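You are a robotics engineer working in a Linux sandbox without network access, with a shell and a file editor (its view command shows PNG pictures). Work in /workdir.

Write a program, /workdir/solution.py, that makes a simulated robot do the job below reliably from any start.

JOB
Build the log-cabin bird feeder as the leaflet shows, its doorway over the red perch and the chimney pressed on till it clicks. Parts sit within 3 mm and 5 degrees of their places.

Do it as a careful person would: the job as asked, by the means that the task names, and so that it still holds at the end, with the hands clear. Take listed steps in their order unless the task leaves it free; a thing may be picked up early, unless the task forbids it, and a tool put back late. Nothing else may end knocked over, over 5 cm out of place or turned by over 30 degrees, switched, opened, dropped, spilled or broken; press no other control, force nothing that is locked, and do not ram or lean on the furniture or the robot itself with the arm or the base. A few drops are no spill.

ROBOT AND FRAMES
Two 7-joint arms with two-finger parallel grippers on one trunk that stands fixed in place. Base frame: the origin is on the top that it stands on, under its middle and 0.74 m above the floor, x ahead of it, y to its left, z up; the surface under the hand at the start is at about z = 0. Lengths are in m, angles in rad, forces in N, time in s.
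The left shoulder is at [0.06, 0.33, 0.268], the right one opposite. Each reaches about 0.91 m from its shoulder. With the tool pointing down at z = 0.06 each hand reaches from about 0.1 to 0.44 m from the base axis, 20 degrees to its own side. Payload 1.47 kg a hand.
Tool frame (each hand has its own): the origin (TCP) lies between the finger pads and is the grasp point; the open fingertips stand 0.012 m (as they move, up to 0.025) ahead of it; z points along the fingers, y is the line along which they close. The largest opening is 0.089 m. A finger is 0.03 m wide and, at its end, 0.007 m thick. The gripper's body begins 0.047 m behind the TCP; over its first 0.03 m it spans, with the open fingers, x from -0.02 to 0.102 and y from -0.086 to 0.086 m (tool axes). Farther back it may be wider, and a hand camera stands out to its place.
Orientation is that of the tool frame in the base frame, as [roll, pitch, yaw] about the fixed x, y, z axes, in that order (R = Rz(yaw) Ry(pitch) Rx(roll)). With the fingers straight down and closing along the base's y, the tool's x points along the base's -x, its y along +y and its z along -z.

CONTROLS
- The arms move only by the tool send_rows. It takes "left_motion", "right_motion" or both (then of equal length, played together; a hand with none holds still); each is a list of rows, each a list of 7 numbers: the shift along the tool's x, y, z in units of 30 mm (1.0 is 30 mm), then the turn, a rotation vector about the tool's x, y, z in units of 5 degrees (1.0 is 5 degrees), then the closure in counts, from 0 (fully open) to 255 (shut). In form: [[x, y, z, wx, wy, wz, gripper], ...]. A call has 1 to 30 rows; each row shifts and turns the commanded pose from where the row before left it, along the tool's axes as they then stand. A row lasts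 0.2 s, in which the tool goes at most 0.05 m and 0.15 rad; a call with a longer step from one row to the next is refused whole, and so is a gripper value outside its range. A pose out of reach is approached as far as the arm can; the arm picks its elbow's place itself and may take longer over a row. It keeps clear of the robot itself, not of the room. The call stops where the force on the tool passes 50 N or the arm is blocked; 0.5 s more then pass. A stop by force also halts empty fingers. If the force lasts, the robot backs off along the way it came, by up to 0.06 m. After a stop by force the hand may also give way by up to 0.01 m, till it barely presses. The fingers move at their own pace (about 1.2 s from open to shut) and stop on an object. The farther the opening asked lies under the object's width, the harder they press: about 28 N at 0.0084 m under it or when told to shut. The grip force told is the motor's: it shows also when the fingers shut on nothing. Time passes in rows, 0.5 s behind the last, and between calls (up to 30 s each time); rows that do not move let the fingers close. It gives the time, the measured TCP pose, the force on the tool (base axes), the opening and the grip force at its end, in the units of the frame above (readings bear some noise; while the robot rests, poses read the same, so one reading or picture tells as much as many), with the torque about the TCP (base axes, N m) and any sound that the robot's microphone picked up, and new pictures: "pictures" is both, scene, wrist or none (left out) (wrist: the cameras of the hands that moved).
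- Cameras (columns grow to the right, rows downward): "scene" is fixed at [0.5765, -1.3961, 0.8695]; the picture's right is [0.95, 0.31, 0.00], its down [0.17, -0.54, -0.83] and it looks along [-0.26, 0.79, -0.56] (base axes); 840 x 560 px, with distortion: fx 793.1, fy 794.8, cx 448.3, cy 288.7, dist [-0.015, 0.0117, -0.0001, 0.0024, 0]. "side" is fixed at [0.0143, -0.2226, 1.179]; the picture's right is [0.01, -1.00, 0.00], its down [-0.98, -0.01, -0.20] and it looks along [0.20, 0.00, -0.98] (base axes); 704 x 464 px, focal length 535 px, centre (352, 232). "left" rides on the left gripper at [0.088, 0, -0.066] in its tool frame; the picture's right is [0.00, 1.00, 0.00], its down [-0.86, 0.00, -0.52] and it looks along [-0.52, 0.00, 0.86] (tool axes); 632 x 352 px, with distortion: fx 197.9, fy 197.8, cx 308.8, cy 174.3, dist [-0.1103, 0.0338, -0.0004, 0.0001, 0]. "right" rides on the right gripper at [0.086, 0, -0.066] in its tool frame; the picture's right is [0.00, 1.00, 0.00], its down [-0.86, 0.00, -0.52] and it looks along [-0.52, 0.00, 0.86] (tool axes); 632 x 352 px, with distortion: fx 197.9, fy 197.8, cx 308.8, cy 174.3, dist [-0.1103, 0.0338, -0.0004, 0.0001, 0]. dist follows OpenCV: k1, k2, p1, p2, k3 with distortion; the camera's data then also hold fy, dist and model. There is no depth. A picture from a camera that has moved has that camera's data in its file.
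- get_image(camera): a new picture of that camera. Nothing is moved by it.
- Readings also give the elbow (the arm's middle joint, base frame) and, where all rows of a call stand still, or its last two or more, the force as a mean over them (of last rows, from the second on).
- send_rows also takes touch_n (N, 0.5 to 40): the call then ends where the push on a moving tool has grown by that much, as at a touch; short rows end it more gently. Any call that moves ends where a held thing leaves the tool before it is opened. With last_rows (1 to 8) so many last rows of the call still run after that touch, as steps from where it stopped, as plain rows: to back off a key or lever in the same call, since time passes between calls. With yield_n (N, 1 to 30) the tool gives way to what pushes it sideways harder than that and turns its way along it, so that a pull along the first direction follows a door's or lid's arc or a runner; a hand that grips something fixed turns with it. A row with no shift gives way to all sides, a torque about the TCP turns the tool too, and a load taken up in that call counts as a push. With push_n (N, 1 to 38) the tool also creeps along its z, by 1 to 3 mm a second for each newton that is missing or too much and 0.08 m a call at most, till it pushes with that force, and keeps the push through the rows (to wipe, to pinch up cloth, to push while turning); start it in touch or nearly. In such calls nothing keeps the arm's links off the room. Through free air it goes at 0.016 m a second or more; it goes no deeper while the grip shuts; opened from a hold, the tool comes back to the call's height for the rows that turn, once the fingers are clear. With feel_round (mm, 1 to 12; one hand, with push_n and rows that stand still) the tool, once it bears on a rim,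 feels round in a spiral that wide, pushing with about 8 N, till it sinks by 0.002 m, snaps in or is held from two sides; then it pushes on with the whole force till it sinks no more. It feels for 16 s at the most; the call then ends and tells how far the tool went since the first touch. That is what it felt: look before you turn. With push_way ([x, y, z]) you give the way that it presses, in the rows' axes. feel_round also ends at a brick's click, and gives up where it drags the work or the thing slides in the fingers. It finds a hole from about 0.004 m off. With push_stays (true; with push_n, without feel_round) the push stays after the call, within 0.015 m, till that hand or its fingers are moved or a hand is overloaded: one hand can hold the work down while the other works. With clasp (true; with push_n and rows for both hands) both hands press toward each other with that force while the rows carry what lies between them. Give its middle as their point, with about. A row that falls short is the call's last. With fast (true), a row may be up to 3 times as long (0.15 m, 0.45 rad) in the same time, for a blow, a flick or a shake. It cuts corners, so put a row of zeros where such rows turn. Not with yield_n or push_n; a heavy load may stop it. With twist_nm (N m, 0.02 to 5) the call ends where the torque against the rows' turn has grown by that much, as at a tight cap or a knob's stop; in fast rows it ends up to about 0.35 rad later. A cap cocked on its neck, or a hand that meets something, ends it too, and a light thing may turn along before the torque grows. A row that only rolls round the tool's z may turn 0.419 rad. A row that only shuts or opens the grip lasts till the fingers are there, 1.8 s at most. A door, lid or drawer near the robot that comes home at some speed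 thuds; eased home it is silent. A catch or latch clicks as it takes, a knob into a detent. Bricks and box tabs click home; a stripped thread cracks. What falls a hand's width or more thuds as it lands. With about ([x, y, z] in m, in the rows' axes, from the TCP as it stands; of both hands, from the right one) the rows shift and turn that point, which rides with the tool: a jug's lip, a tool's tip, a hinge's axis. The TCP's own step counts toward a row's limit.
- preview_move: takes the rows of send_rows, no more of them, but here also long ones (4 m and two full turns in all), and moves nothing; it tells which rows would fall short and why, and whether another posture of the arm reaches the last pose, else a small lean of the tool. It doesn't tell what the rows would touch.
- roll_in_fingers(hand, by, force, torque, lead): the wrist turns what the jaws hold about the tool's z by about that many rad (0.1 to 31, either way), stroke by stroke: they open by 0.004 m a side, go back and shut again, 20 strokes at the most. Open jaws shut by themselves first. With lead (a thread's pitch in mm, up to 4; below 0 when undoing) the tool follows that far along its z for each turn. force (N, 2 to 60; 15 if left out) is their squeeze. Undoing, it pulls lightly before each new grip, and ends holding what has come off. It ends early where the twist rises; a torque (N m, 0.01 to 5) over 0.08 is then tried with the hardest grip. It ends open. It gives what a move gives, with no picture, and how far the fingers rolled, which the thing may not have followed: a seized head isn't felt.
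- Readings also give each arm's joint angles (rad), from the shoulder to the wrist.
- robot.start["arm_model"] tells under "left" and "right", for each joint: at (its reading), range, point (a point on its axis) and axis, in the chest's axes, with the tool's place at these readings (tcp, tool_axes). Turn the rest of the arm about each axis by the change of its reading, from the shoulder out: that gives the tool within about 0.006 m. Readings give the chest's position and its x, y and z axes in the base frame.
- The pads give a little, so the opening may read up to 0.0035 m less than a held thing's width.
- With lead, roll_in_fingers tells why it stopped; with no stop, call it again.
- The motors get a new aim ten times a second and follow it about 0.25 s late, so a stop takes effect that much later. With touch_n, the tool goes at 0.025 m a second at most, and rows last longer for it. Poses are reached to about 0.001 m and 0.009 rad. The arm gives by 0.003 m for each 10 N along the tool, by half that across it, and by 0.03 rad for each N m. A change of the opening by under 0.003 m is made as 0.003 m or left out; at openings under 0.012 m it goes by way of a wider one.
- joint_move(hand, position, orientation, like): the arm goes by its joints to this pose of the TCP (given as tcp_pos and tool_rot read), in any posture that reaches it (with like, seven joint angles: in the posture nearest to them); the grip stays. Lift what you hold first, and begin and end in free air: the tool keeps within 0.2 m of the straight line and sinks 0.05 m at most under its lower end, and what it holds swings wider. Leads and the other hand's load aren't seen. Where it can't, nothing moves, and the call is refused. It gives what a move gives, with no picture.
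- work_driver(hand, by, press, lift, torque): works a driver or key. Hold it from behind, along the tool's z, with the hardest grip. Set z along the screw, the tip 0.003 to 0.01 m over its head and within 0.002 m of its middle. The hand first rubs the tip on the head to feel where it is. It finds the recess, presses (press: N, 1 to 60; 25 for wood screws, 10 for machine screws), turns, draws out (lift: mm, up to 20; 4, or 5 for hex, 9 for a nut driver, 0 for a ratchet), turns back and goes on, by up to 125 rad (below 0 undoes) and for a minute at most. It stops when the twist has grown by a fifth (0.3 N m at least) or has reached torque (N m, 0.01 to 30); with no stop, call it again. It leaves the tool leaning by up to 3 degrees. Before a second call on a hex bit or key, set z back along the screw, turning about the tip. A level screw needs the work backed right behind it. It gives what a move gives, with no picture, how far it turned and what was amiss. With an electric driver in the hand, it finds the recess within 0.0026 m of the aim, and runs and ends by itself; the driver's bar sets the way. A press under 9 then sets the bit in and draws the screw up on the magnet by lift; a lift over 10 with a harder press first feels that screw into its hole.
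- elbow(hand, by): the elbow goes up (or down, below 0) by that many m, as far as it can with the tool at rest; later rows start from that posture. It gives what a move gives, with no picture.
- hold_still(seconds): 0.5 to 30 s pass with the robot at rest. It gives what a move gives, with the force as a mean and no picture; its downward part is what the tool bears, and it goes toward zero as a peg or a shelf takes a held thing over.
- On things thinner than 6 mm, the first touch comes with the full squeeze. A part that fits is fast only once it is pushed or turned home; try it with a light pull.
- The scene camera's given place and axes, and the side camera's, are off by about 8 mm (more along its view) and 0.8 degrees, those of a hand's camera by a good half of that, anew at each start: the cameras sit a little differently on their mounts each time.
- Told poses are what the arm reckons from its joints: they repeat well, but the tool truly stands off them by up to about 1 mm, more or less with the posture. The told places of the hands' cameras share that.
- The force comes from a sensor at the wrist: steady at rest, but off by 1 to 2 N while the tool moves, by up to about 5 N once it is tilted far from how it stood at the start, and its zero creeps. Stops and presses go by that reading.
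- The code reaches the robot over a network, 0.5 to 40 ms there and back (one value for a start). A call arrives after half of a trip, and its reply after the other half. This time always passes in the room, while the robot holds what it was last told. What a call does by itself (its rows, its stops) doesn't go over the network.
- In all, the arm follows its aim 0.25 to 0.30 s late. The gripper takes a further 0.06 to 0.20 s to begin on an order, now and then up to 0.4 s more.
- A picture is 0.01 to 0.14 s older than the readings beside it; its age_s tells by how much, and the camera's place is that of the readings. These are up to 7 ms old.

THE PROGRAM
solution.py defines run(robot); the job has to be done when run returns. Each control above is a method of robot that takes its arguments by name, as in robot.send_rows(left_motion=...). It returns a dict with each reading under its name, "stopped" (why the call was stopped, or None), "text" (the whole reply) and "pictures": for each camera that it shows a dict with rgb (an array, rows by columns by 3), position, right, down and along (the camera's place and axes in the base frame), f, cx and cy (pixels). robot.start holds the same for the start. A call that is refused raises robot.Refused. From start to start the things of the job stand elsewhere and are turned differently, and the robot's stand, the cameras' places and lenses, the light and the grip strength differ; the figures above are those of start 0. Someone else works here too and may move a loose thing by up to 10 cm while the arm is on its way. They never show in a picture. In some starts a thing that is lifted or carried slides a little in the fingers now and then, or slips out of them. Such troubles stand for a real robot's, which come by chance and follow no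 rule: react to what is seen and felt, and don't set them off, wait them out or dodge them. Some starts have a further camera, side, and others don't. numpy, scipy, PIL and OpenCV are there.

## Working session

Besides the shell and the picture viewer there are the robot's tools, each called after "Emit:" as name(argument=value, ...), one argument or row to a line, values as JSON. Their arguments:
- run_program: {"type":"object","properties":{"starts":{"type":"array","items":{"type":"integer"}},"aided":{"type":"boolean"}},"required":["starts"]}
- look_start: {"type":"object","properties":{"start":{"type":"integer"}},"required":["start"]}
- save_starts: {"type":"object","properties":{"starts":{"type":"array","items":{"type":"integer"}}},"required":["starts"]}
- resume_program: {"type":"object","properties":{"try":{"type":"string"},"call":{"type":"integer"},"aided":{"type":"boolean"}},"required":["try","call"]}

Start 0 reads:
time: 0.0
left_tcp_pos: [0.4597, -0.0531, 0.2535]
left_tool_rot: [-3.141, 0.0, 3.141]
left_wrist_force: [0.0, 0.0, 0.0]
left_torque: [0.0, 0.0, 0.0]
left_finger_gap: 0.0888
left_grasp_force: 0.0
left_joint angles: [0.695, 0.269, 0.082, 1.628, -0.024, 1.244, -2.361]
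left_elbow: [0.156, 0.2449, 0.5371]
right_tcp_pos: [0.0793, -0.7303, 0.3133]
right_tool_rot: [-3.14, 0.002, -3.142]
right_wrist_force: [0.0, 0.0, 0.0]
right_torque: [0.0, 0.0, 0.0]
right_finger_gap: 0.0888
right_grasp_force: 0.2
right_joint angles: [-1.51, -0.267, -0.012, 2.073, -0.002, 1.333, 1.621]
right_elbow: [0.0579, -0.303, 0.5641]
chest position: [0.0, 0.0001, 0.268]
chest axes: [[1.0, 0.0, 0.0], [0.0, 1.0, 0.0], [0.0, 0.0, 1.0]]
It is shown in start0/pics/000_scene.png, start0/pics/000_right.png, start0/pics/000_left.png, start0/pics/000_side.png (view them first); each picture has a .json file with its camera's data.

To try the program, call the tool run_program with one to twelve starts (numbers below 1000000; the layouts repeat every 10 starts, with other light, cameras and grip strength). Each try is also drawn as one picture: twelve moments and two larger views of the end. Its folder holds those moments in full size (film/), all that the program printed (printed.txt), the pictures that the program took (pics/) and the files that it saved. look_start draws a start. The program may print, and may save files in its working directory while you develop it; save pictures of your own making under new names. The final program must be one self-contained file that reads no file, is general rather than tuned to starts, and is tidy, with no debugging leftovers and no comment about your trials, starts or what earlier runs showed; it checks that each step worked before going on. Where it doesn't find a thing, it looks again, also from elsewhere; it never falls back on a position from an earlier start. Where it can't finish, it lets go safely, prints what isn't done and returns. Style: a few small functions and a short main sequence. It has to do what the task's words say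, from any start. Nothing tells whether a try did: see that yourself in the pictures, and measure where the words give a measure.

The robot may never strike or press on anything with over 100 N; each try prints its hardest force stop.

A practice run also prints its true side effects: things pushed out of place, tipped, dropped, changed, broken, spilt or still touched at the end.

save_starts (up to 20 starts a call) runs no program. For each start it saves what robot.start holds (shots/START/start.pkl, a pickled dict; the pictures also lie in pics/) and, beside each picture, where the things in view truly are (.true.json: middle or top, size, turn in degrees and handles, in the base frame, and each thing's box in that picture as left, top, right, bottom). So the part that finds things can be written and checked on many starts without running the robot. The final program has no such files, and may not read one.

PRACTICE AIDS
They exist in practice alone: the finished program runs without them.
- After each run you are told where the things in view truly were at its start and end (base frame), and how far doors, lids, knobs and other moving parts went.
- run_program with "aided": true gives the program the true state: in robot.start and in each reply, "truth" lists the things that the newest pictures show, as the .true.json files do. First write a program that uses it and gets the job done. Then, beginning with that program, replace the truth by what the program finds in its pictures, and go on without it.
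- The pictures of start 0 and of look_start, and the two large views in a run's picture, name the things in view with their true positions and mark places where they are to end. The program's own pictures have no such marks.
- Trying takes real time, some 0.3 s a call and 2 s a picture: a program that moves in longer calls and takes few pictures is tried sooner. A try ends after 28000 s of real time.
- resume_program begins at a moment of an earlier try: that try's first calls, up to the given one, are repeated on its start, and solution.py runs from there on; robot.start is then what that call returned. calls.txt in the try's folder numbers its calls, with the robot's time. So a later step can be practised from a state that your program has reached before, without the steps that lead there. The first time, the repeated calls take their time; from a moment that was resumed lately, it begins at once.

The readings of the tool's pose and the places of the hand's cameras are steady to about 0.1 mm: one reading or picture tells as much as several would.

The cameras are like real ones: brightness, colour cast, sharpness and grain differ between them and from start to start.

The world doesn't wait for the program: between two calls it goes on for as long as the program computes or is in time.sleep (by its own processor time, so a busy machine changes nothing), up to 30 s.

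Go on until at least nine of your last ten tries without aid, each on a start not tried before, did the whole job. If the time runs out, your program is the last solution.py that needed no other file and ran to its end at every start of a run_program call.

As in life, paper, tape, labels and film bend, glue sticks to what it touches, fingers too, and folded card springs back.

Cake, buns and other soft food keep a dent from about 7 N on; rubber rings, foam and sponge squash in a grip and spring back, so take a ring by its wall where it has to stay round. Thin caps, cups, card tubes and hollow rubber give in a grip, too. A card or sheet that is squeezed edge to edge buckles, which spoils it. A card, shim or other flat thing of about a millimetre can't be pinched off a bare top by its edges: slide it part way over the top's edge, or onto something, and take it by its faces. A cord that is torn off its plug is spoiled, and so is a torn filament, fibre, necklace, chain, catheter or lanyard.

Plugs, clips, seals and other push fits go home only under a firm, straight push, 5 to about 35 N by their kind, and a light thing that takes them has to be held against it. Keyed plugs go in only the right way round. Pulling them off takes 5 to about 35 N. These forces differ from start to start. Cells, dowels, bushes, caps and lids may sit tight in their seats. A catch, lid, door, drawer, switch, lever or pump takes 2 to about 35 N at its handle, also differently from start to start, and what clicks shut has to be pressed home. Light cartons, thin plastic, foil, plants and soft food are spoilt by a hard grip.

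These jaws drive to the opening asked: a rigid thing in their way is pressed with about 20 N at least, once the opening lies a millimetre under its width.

```bash
cd /workdir; ls -laR . | head -50; for f in start0/pics/*.json; do echo $f; cat $f; echo; done; nproc; free -g; python3 -c "import cv2, scipy, numpy; print(cv2.__version__, scipy.__version__, numpy.__version__)"
```

```text
.:
total 16
drwxr-xr-x  4 agent agent 4096 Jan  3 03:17 .
drwxr-xr-x 22 root  root  4096 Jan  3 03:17 ..
drwxr-xr-x  2 agent agent 4096 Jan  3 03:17 pics
drwxr-xr-x  3 agent agent 4096 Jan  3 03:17 start0

./pics:
total 8
drwxr-xr-x 2 agent agent 4096 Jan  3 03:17 .
drwxr-xr-x 4 agent agent 4096 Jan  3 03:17 ..

./start0:
total 12
drwxr-xr-x 3 agent agent 4096 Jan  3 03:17 .
drwxr-xr-x 4 agent agent 4096 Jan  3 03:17 ..
drwxr-xr-x 2 agent agent 4096 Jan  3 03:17 pics

./start0/pics:
total 1836
drwxr-xr-x 2 agent agent   4096 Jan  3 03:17 .
drwxr-xr-x 3 agent agent   4096 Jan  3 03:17 ..
-rw-r--r-- 1 agent agent    272 Jan  1  1970 000_left.json
-rw-r--r-- 1 agent agent 314478 Jan  1  1970 000_left.png
-rw-r--r-- 1 agent agent    278 Jan  1  1970 000_right.json
-rw-r--r-- 1 agent agent 335442 Jan  1  1970 000_right.png
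-rw-r--r-- 1 agent agent    275 Jan  1  1970 000_scene.json
-rw-r--r-- 1 agent agent 741760 Jan  1  1970 000_scene.png
-rw-r--r-- 1 agent agent    195 Jan  1  1970 000_side.json
-rw-r--r-- 1 agent agent 456561 Jan  1  1970 000_side.png
start0/pics/000_left.json
{"position": [0.3722, -0.0531, 0.3191], "right": [-0.0, 1.0, 0.001], "down": [0.8556, -0.0005, 0.5177], "along": [0.5177, 0.0009, -0.8556], "f": 197.9, "cx": 308.8, "cy": 174.3, "fy": 197.8, "dist": [-0.1103, 0.0338, -0.0004, 0.0001, 0], "model": "radial", "age_s": 0.026}
start0/pics/000_right.json
{"position": [-0.0075, -0.7298, 0.3803], "right": [-0.0011, 1.0, -0.0009], "down": [0.8553, 0.0014, 0.5181], "along": [0.5181, -0.0002, -0.8553], "f": 197.9, "cx": 308.8, "cy": 174.3, "fy": 197.8, "dist": [-0.1103, 0.0338, -0.0004, 0.0001, 0], "model": "radial", "age_s": 0.021}
start0/pics/000_scene.json
{"position": [0.5765, -1.3961, 0.8695], "right": [0.9506, 0.3105, 0.0], "down": [0.1748, -0.535, -0.8266], "along": [-0.2567, 0.7857, -0.5628], "f": 793.1, "cx": 448.3, "cy": 288.7, "fy": 794.8, "dist": [-0.015, 0.0117, -0.0001, 0.0024, 0], "model": "radial", "age_s": 0.046}
start0/pics/000_side.json
{"position": [0.0143, -0.2226, 1.179], "right": [0.0068, -1.0, 0.0], "down": [-0.9799, -0.0067, -0.1994], "along": [0.1994, 0.0014, -0.9799], "f": 535.0, "cx": 352.0, "cy": 232.0, "age_s": 0.045}
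2
               total        used        free      shared  buff/cache   available
Mem:               3           0           3           0           0           3
Swap:              0           0           0
4.12.0 1.16.1 2.3.5
```

View /workdir/start0/pics/000_scene.png

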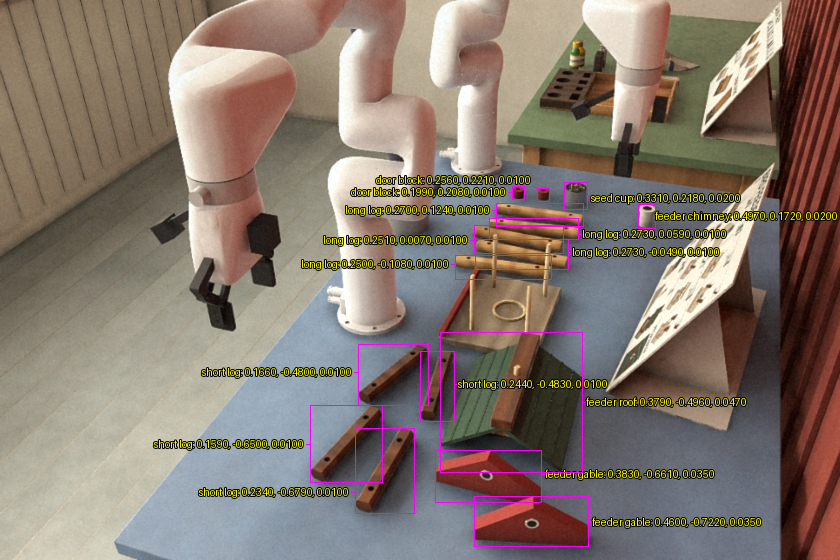

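View /workdir/start0/pics/000_side.png

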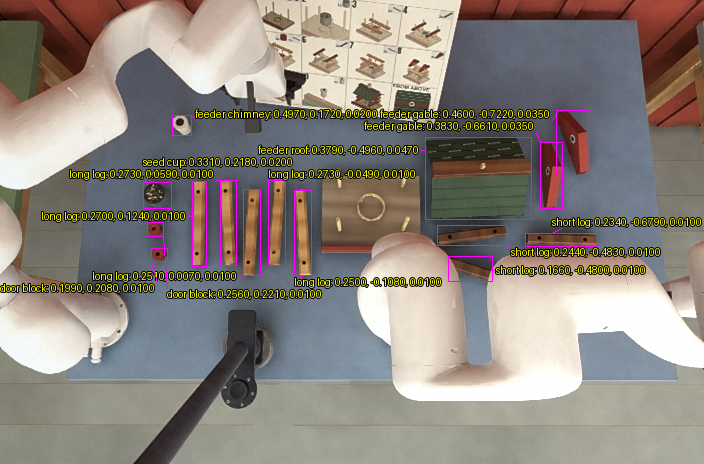

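View /workdir/start0/pics/000_left.png

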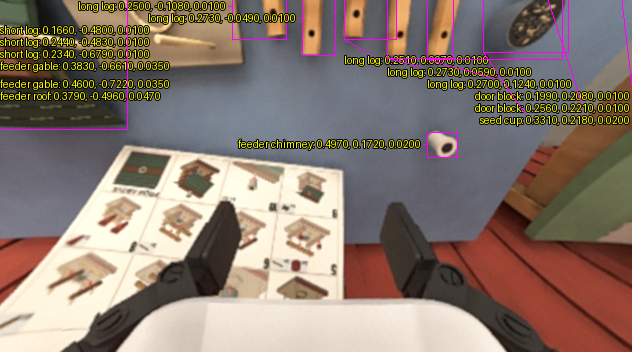

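View /workdir/start0/pics/000_right.png

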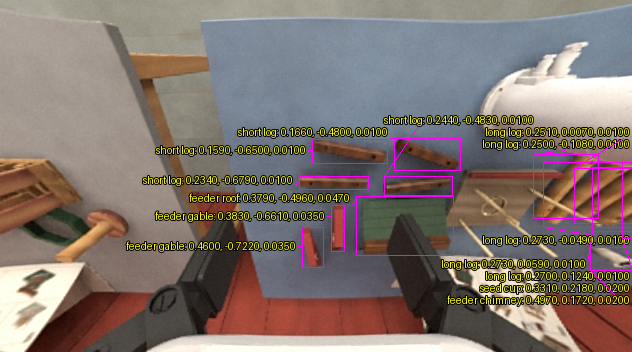

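Emit:
save_starts(
  starts=[0,1,2,3,4,5,6,7,8,9,10,11,12,13,14,15,16,17,18,19],
)

```text
shots/0: start.pkl, pics/000_scene.true.json, pics/000_right.true.json, pics/000_left.true.json, pics/000_side.true.json
shots/1: start.pkl, pics/000_scene.true.json, pics/000_right.true.json, pics/000_left.true.json, pics/000_side.true.json
shots/2: start.pkl, pics/000_scene.true.json, pics/000_right.true.json, pics/000_left.true.json, pics/000_side.true.json
shots/3: start.pkl, pics/000_scene.true.json, pics/000_right.true.json, pics/000_left.true.json, pics/000_side.true.json
shots/4: start.pkl, pics/000_scene.true.json, pics/000_right.true.json, pics/000_left.true.json, pics/000_side.true.json
shots/5: start.pkl, pics/000_scene.true.json, pics/000_right.true.json, pics/000_left.true.json, pics/000_side.true.json
shots/6: start.pkl, pics/000_scene.true.json, pics/000_right.true.json, pics/000_left.true.json, pics/000_side.true.json
shots/7: start.pkl, pics/000_scene.true.json, pics/000_right.true.json, pics/000_left.true.json, pics/000_side.true.json
shots/8: start.pkl, pics/000_scene.true.json, pics/000_right.true.json, pics/000_left.true.json, pics/000_side.true.json
shots/9: start.pkl, pics/000_scene.true.json, pics/000_right.true.json, pics/000_left.true.json, pics/000_side.true.json
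shots/10: start.pkl, pics/000_scene.true.json, pics/000_right.true.json, pics/000_left.true.json, pics/000_side.true.json
shots/11: start.pkl, pics/000_scene.true.json, pics/000_right.true.json, pics/000_left.true.json, pics/000_side.true.json
shots/12: start.pkl, pics/000_scene.true.json, pics/000_right.true.json, pics/000_left.true.json, pics/000_side.true.json
shots/13: start.pkl, pics/000_scene.true.json, pics/000_right.true.json, pics/000_left.true.json, pics/000_side.true.json
shots/14: start.pkl, pics/000_scene.true.json, pics/000_right.true.json, pics/000_left.true.json, pics/000_side.true.json
shots/15: start.pkl, pics/000_scene.true.json, pics/000_right.true.json, pics/000_left.true.json, pics/000_side.true.json
shots/16: start.pkl, pics/000_scene.true.json, pics/000_right.true.json, pics/000_left.true.json, pics/000_side.true.json
shots/17: start.pkl, pics/000_scene.true.json, pics/000_right.true.json, pics/000_left.true.json, pics/000_side.true.json
shots/18: start.pkl, pics/000_scene.true.json, pics/000_right.true.json, pics/000_left.true.json, pics/000_side.true.json
shots/19: start.pkl, pics/000_scene.true.json, pics/000_right.true.json, pics/000_left.true.json, pics/000_side.true.json
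```

```bash
cd /workdir; ls -R shots/0 shots/1; for c in scene side; do cat shots/0/pics/000_$c.true.json; echo; done; python3 -c "
import pickle
d=pickle.load(open('shots/0/start.pkl','rb'))
for k,v in d.items():
    if k=='pictures':
        for c,p in v.items(): print(c,{a:(b if a!='rgb' else b.shape) for a,b in p.items()})
    else: print(k,':',v)
"
```

```text
shots/0:
pics
start.pkl

shots/0/pics:
000_left.json
000_left.png
000_left.true.json
000_right.json
000_right.png
000_right.true.json
000_scene.json
000_scene.png
000_scene.true.json
000_side.json
000_side.png
000_side.true.json

shots/1:
pics
start.pkl

shots/1/pics:
000_left.json
000_left.png
000_left.true.json
000_right.json
000_right.png
000_right.true.json
000_scene.json
000_scene.png
000_scene.true.json
000_side.json
000_side.png
000_side.true.json
{"time_s": 0.0, "things": [{"name": "long log", "centre": [0.25, -0.108, 0.01], "size": [0.19, 0.024, 0.02], "yaw": 5.0, "tilt": 0, "foot_top_z": [0.0, 0.02], "box": [455, 255, 551, 279]}, {"name": "long log", "centre": [0.273, -0.049, 0.01], "size": [0.19, 0.024, 0.02], "yaw": -2.0, "tilt": 0, "foot_top_z": [0.0, 0.02], "box": [475, 239, 568, 269]}, {"name": "long log", "centre": [0.251, 0.007, 0.01], "size": [0.19, 0.024, 0.02], "yaw": -2.0, "tilt": 0, "foot_top_z": [0.0, 0.02], "box": [474, 225, 563, 253]}, {"name": "long log", "centre": [0.273, 0.059, 0.01], "size": [0.19, 0.024, 0.02], "yaw": 6.0, "tilt": 0, "foot_top_z": [0.0, 0.02], "box": [489, 218, 578, 239]}, {"name": "long log", "centre": [0.27, 0.124, 0.01], "size": [0.19, 0.024, 0.02], "yaw": 2.0, "tilt": 0, "foot_top_z": [0.0, 0.02], "box": [496, 203, 583, 226]}, {"name": "short log", "centre": [0.166, -0.48, 0.01], "size": [0.15, 0.024, 0.02], "yaw": -108.0, "tilt": 0, "foot_top_z": [0.0, 0.02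], "box": [358, 344, 428, 405]}, {"name": "short log", "centre": [0.244, -0.483, 0.01], "size": [0.15, 0.024, 0.02], "yaw": -83.0, "tilt": 0, "foot_top_z": [0.0, 0.02], "box": [420, 351, 454, 421]}, {"name": "short log", "centre": [0.159, -0.65, 0.01], "size": [0.15, 0.024, 0.02], "yaw": -101.0, "tilt": 0, "foot_top_z": [0.0, 0.02], "box": [310, 405, 382, 482]}, {"name": "short log", "centre": [0.234, -0.679, 0.01], "size": [0.15, 0.024, 0.02], "yaw": -92.0, "tilt": 0, "foot_top_z": [0.0, 0.02], "box": [355, 428, 414, 513]}, {"name": "door block", "centre": [0.199, 0.208, 0.01], "size": [0.028, 0.028, 0.02], "yaw": -84.0, "tilt": 0, "foot_top_z": [0.0, 0.02], "box": [512, 186, 524, 199]}, {"name": "feeder gable", "centre": [0.383, -0.661, 0.035], "size": [0.02, 0.15, 0.07], "yaw": -90.0, "tilt": 0, "foot_top_z": [0.0, 0.07], "box": [435, 450, 541, 502]}, {"name": "door block", "centre": [0.256, 0.221, 0.01], "size": [0.028, 0.028, 0.02], "yaw": -97.0, "tilt": 0, "foot_top_z": [0.0, 0.02], "box": [537, 188, 549, 201]}, {"name": "feeder gable", "centre": [0.46, -0.722, 0.035], "size": [0.02, 0.15, 0.07], "yaw": -75.0, "tilt": 0, "foot_top_z": [0.0, 0.07], "box": [474, 496, 588, 546]}, {"name": "seed cup", "centre": [0.331, 0.218, 0.02], "size": [0.05, 0.05, 0.04], "yaw": -71.0, "tilt": 0, "foot_top_z": [0.0, 0.04], "box": [564, 182, 587, 209]}, {"name": "feeder roof", "centre": [0.379, -0.496, 0.047], "size": [0.21, 0.184, 0.095], "yaw": -88.0, "tilt": 0, "foot_top_z": [0.0, 0.095], "box": [440, 332, 582, 472]}, {"name": "feeder chimney", "centre": [0.497, 0.172, 0.02], "size": [0.034, 0.034, 0.04], "yaw": -170.0, "tilt": 0, "foot_top_z": [0.0, 0.04], "box": [638, 204, 655, 228]}]}
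{"time_s": 0.0, "things": [{"name": "long log", "centre": [0.25, -0.108, 0.01], "size": [0.19, 0.024, 0.02], "yaw": 5.0, "tilt": 0, "foot_top_z": [0.0, 0.02], "box": [294, 190, 311, 275]}, {"name": "long log", "centre": [0.273, -0.049, 0.01], "size": [0.19, 0.024, 0.02], "yaw": -2.0, "tilt": 0, "foot_top_z": [0.0, 0.02], "box": [268, 180, 285, 265]}, {"name": "long log", "centre": [0.251, 0.007, 0.01], "size": [0.19, 0.024, 0.02], "yaw": -2.0, "tilt": 0, "foot_top_z": [0.0, 0.02], "box": [243, 189, 260, 275]}, {"name": "long log", "centre": [0.273, 0.059, 0.01], "size": [0.19, 0.024, 0.02], "yaw": 6.0, "tilt": 0, "foot_top_z": [0.0, 0.02], "box": [220, 180, 236, 265]}, {"name": "long log", "centre": [0.27, 0.124, 0.01], "size": [0.19, 0.024, 0.02], "yaw": 2.0, "tilt": 0, "foot_top_z": [0.0, 0.02], "box": [192, 181, 206, 266]}, {"name": "short log", "centre": [0.166, -0.48, 0.01], "size": [0.15, 0.024, 0.02], "yaw": -108.0, "tilt": 0, "foot_top_z": [0.0, 0.02], "box": [448, 256, 492, 281]}, {"name": "short log", "centre": [0.244, -0.483, 0.01], "size": [0.15, 0.024, 0.02], "yaw": -83.0, "tilt": 0, "foot_top_z": [0.0, 0.02], "box": [437, 225, 507, 245]}, {"name": "short log", "centre": [0.159, -0.65, 0.01], "size": [0.15, 0.024, 0.02], "yaw": -101.0, "tilt": 0, "foot_top_z": [0.0, 0.02]}, {"name": "short log", "centre": [0.234, -0.679, 0.01], "size": [0.15, 0.024, 0.02], "yaw": -92.0, "tilt": 0, "foot_top_z": [0.0, 0.02], "box": [525, 233, 597, 246]}, {"name": "door block", "centre": [0.199, 0.208, 0.01], "size": [0.028, 0.028, 0.02], "yaw": -84.0, "tilt": 0, "foot_top_z": [0.0, 0.02], "box": [151, 248, 167, 261]}, {"name": "feeder gable", "centre": [0.383, -0.661, 0.035], "size": [0.02, 0.15, 0.07], "yaw": -90.0, "tilt": 0, "foot_top_z": [0.0, 0.07], "box": [540, 142, 562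, 208]}, {"name": "door block", "centre": [0.256, 0.221, 0.01], "size": [0.028, 0.028, 0.02], "yaw": -97.0, "tilt": 0, "foot_top_z": [0.0, 0.02], "box": [147, 222, 163, 236]}, {"name": "feeder gable", "centre": [0.46, -0.722, 0.035], "size": [0.02, 0.15, 0.07], "yaw": -75.0, "tilt": 0, "foot_top_z": [0.0, 0.07], "box": [556, 110, 589, 175]}, {"name": "seed cup", "centre": [0.331, 0.218, 0.02], "size": [0.05, 0.05, 0.04], "yaw": -71.0, "tilt": 0, "foot_top_z": [0.0, 0.04], "box": [143, 182, 171, 208]}, {"name": "feeder roof", "centre": [0.379, -0.496, 0.047], "size": [0.21, 0.184, 0.095], "yaw": -88.0, "tilt": 0, "foot_top_z": [0.0, 0.095], "box": [425, 137, 531, 219]}, {"name": "feeder chimney", "centre": [0.497, 0.172, 0.02], "size": [0.034, 0.034, 0.04], "yaw": -170.0, "tilt": 0, "foot_top_z": [0.0, 0.04], "box": [172, 115, 191, 135]}]}
stopped : None
text : time: 0.0
left_tcp_pos: [0.4597, -0.0531, 0.2535]
left_tool_rot: [-3.141, 0.0, 3.141]
left_wrist_force: [0.0, 0.0, 0.0]
left_torque: [0.0, 0.0, 0.0]
left_finger_gap: 0.0888
left_grasp_force: 0.0
left_joint angles: [0.695, 0.269, 0.082, 1.628, -0.024, 1.244, -2.361]
left_elbow: [0.156, 0.2449, 0.5371]
right_tcp_pos: [0.0793, -0.7303, 0.3133]
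right_tool_rot: [-3.14, 0.002, -3.142]
right_wrist_force: [0.0, 0.0, 0.0]
right_torque: [0.0, 0.0, 0.0]
right_finger_gap: 0.0888
right_grasp_force: 0.2
right_joint angles: [-1.51, -0.267, -0.012, 2.073, -0.002, 1.333, 1.621]
right_elbow: [0.0579, -0.303, 0.5641]
chest position: [0.0, 0.0001, 0.268]
chest axes: [[1.0, 0.0, 0.0], [0.0, 1.0, 0.0], [0.0, 0.0, 1.0]]
time : 0.0
left_tcp_pos : [0.4597, -0.0531, 0.2535]
left_tool_rot : [-3.141, 0.0, 3.141]
left_wrist_force : [0.0, 0.0, 0.0]
left_torque : [0.0, 0.0, 0.0]
left_finger_gap : 0.0888
left_grasp_force : 0.0
left_joint angles : [0.695, 0.269, 0.082, 1.628, -0.024, 1.244, -2.361]
left_elbow : [0.156, 0.2449, 0.5371]
right_tcp_pos : [0.0793, -0.7303, 0.3133]
right_tool_rot : [-3.14, 0.002, -3.142]
right_wrist_force : [0.0, 0.0, 0.0]
right_torque : [0.0, 0.0, 0.0]
right_finger_gap : 0.0888
right_grasp_force : 0.2
right_joint angles : [-1.51, -0.267, -0.012, 2.073, -0.002, 1.333, 1.621]
right_elbow : [0.0579, -0.303, 0.5641]
chest position : [0.0, 0.0001, 0.268]
chest axes : [[1.0, 0.0, 0.0], [0.0, 1.0, 0.0], [0.0, 0.0, 1.0]]
scene {'position': array([ 0.5765, -1.3961,  0.8695]), 'right': array([0.9506, 0.3105, 0.    ]), 'down': array([ 0.1748, -0.535 , -0.8266]), 'along': array([-0.2567,  0.7857, -0.5628]), 'f': 793.1, 'cx': 448.3, 'cy': 288.7, 'fy': 794.8, 'dist': array([-0.015 ,  0.0117, -0.0001,  0.0024,  0.    ]), 'model': 'radial', 'age_s': 0.046, 'rgb': (560, 840, 3)}
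right {'position': array([-0.0075, -0.7298,  0.3803]), 'right': array([-1.1e-03,  1.0e+00, -9.0e-04]), 'down': array([0.8553, 0.0014, 0.5181]), 'along': array([ 5.181e-01, -2.000e-04, -8.553e-01]), 'f': 197.9, 'cx': 308.8, 'cy': 174.3, 'fy': 197.8, 'dist': array([-1.103e-01,  3.380e-02, -4.000e-04,  1.000e-04,  0.000e+00]), 'model': 'radial', 'age_s': 0.021, 'rgb': (352, 632, 3)}
left {'position': array([ 0.3722, -0.0531,  0.3191]), 'right': array([-0.   ,  1.   ,  0.001]), 'down': array([ 8.556e-01, -5.000e-04,  5.177e-01]), 'along': array([ 0.5177,  0.0009, -0.8556]), 'f': 197.9, 'cx': 308.8, 'cy': 174.3, 'fy': 197.8, 'dist': array([-1.103e-01,  3.380e-02, -4.000e-04,  1.000e-04,  0.000e+00]), 'model': 'radial', 'age_s': 0.026, 'rgb': (352, 632, 3)}
side {'position': array([ 0.0143, -0.2226,  1.179 ]), 'right': array([ 0.0068, -1.    ,  0.    ]), 'down': array([-0.9799, -0.0067, -0.1994]), 'along': array([ 0.1994,  0.0014, -0.9799]), 'f': 535.0, 'cx': 352.0, 'cy': 232.0, 'age_s': 0.045, 'rgb': (464, 704, 3)}
arm_model : {'left': {'at': [0.69412, 0.2693, 0.08116, 1.62822, -0.02374, 1.24477, -2.3623], 'range': [[-3.05433, 3.05433], [-2.02458, 2.05949], [-3.05433, 3.05433], [-0.05236, 3.15905], [-3.05433, 3.05433], [-1.65806, 3.10669], [-3.05433, 3.05433]], 'point': [[0.06, 0.33, 0.0], [0.06, 0.33, 0.0], [0.1199, 0.2801, 0.2825], [0.156, 0.2446, 0.2686], [0.4056, 0.0003, 0.2323], [0.4056, 0.0003, 0.2323], [0.4597, -0.0531, 0.1353]], 'axis': [[0.0, 0.0, -1.0], [0.6397, 0.7686, 0.0], [-0.2045, 0.1702, -0.964], [0.6977, 0.7161, -0.0216], [-0.6737, 0.6661, 0.3201], [0.7033, 0.7109, 0.0009], [-0.0008, -0.0004, 1.0]], 'slides': [False, False, False, False, False, False, False], 'tcp': [0.4598, -0.0531, -0.0145], 'tool_axes': [[-1.0, 0.0007, -0.0008], [0.0007, 1.0, 0.0004], [0.0008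, 0.0004, -1.0]]}, 'right': {'at': [-1.50988, -0.26721, -0.01152, 2.07328, -0.00209, 1.33413, 1.62089], 'range': [[-3.05433, 3.05433], [-2.02458, 2.05949], [-3.05433, 3.05433], [-0.05236, 3.15905], [-3.05433, 3.05433], [-1.65806, 3.10669], [-3.05433, 3.05433]], 'point': [[0.06, -0.33, 0.0], [0.06, -0.33, 0.0], [0.0553, -0.2528, 0.2826], [0.0578, -0.3034, 0.2965], [0.0753, -0.654, 0.292], [0.0753, -0.654, 0.292], [0.0792, -0.7301, 0.1951]], 'axis': [[0.0, 0.0, 1.0], [0.9981, 0.0609, 0.0], [-0.0161, 0.2636, 0.9645], [0.9988, 0.0498, 0.003], [0.0491, -0.9712, -0.2331], [0.9987, 0.0503, 0.0011], [0.0011, -0.0013, -1.0]], 'slides': [False, False, False, False, False, False, False], 'tcp': [0.0794, -0.7303, 0.0453], 'tool_axes': [[-1.0, -0.0002, -0.0011], [-0.0002, 1.0, -0.0013], [0.0011, -0.0013, -1.0]]}}
```

```bash
cd /workdir; mkdir -p dev v; cat > dev/mont.py <<'E'
import sys, cv2, numpy as np
def mont(files, cols, out, scale=1.0, labels=None):
    ims=[cv2.imread(f) if isinstance(f,str) else f for f in files]
    ims=[cv2.resize(i,None,fx=scale,fy=scale,interpolation=cv2.INTER_AREA if scale<1 else cv2.INTER_CUBIC) for i in ims]
    h=max(i.shape[0] for i in ims); w=max(i.shape[1] for i in ims)
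    rows=(len(ims)+cols-1)//cols
    M=np.zeros((rows*h,cols*w,3),np.uint8)
    for k,i in enumerate(ims):
        r,c=divmod(k,cols); M[r*h:r*h+i.shape[0],c*w:c*w+i.shape[1]]=i
        t=labels[k] if labels else (files[k][-28:] if isinstance(files[k],str) else '')
        cv2.putText(M,t,(c*w+3,r*h+14),0,0.45,(0,255,255),1)
    cv2.imwrite(out,M)
if __name__=='__main__':
    mont(sys.argv[4:],int(sys.argv[2]),sys.argv[1],float(sys.argv[3]))
E
python3 dev/mont.py v/a.png 2 1 shots/{0,1,2,3,4,5}/pics/000_scene.png;python3 dev/mont.py v/b.png 2 1 shots/{6,7,8,9,10,11}/pics/000_scene.png; python3 dev/mont.py v/c.png 3 0.9 shots/{0,1,2,3,4,5,6,7,8,9,10,11}/pics/000_side.png
```

```text
(no output)
```

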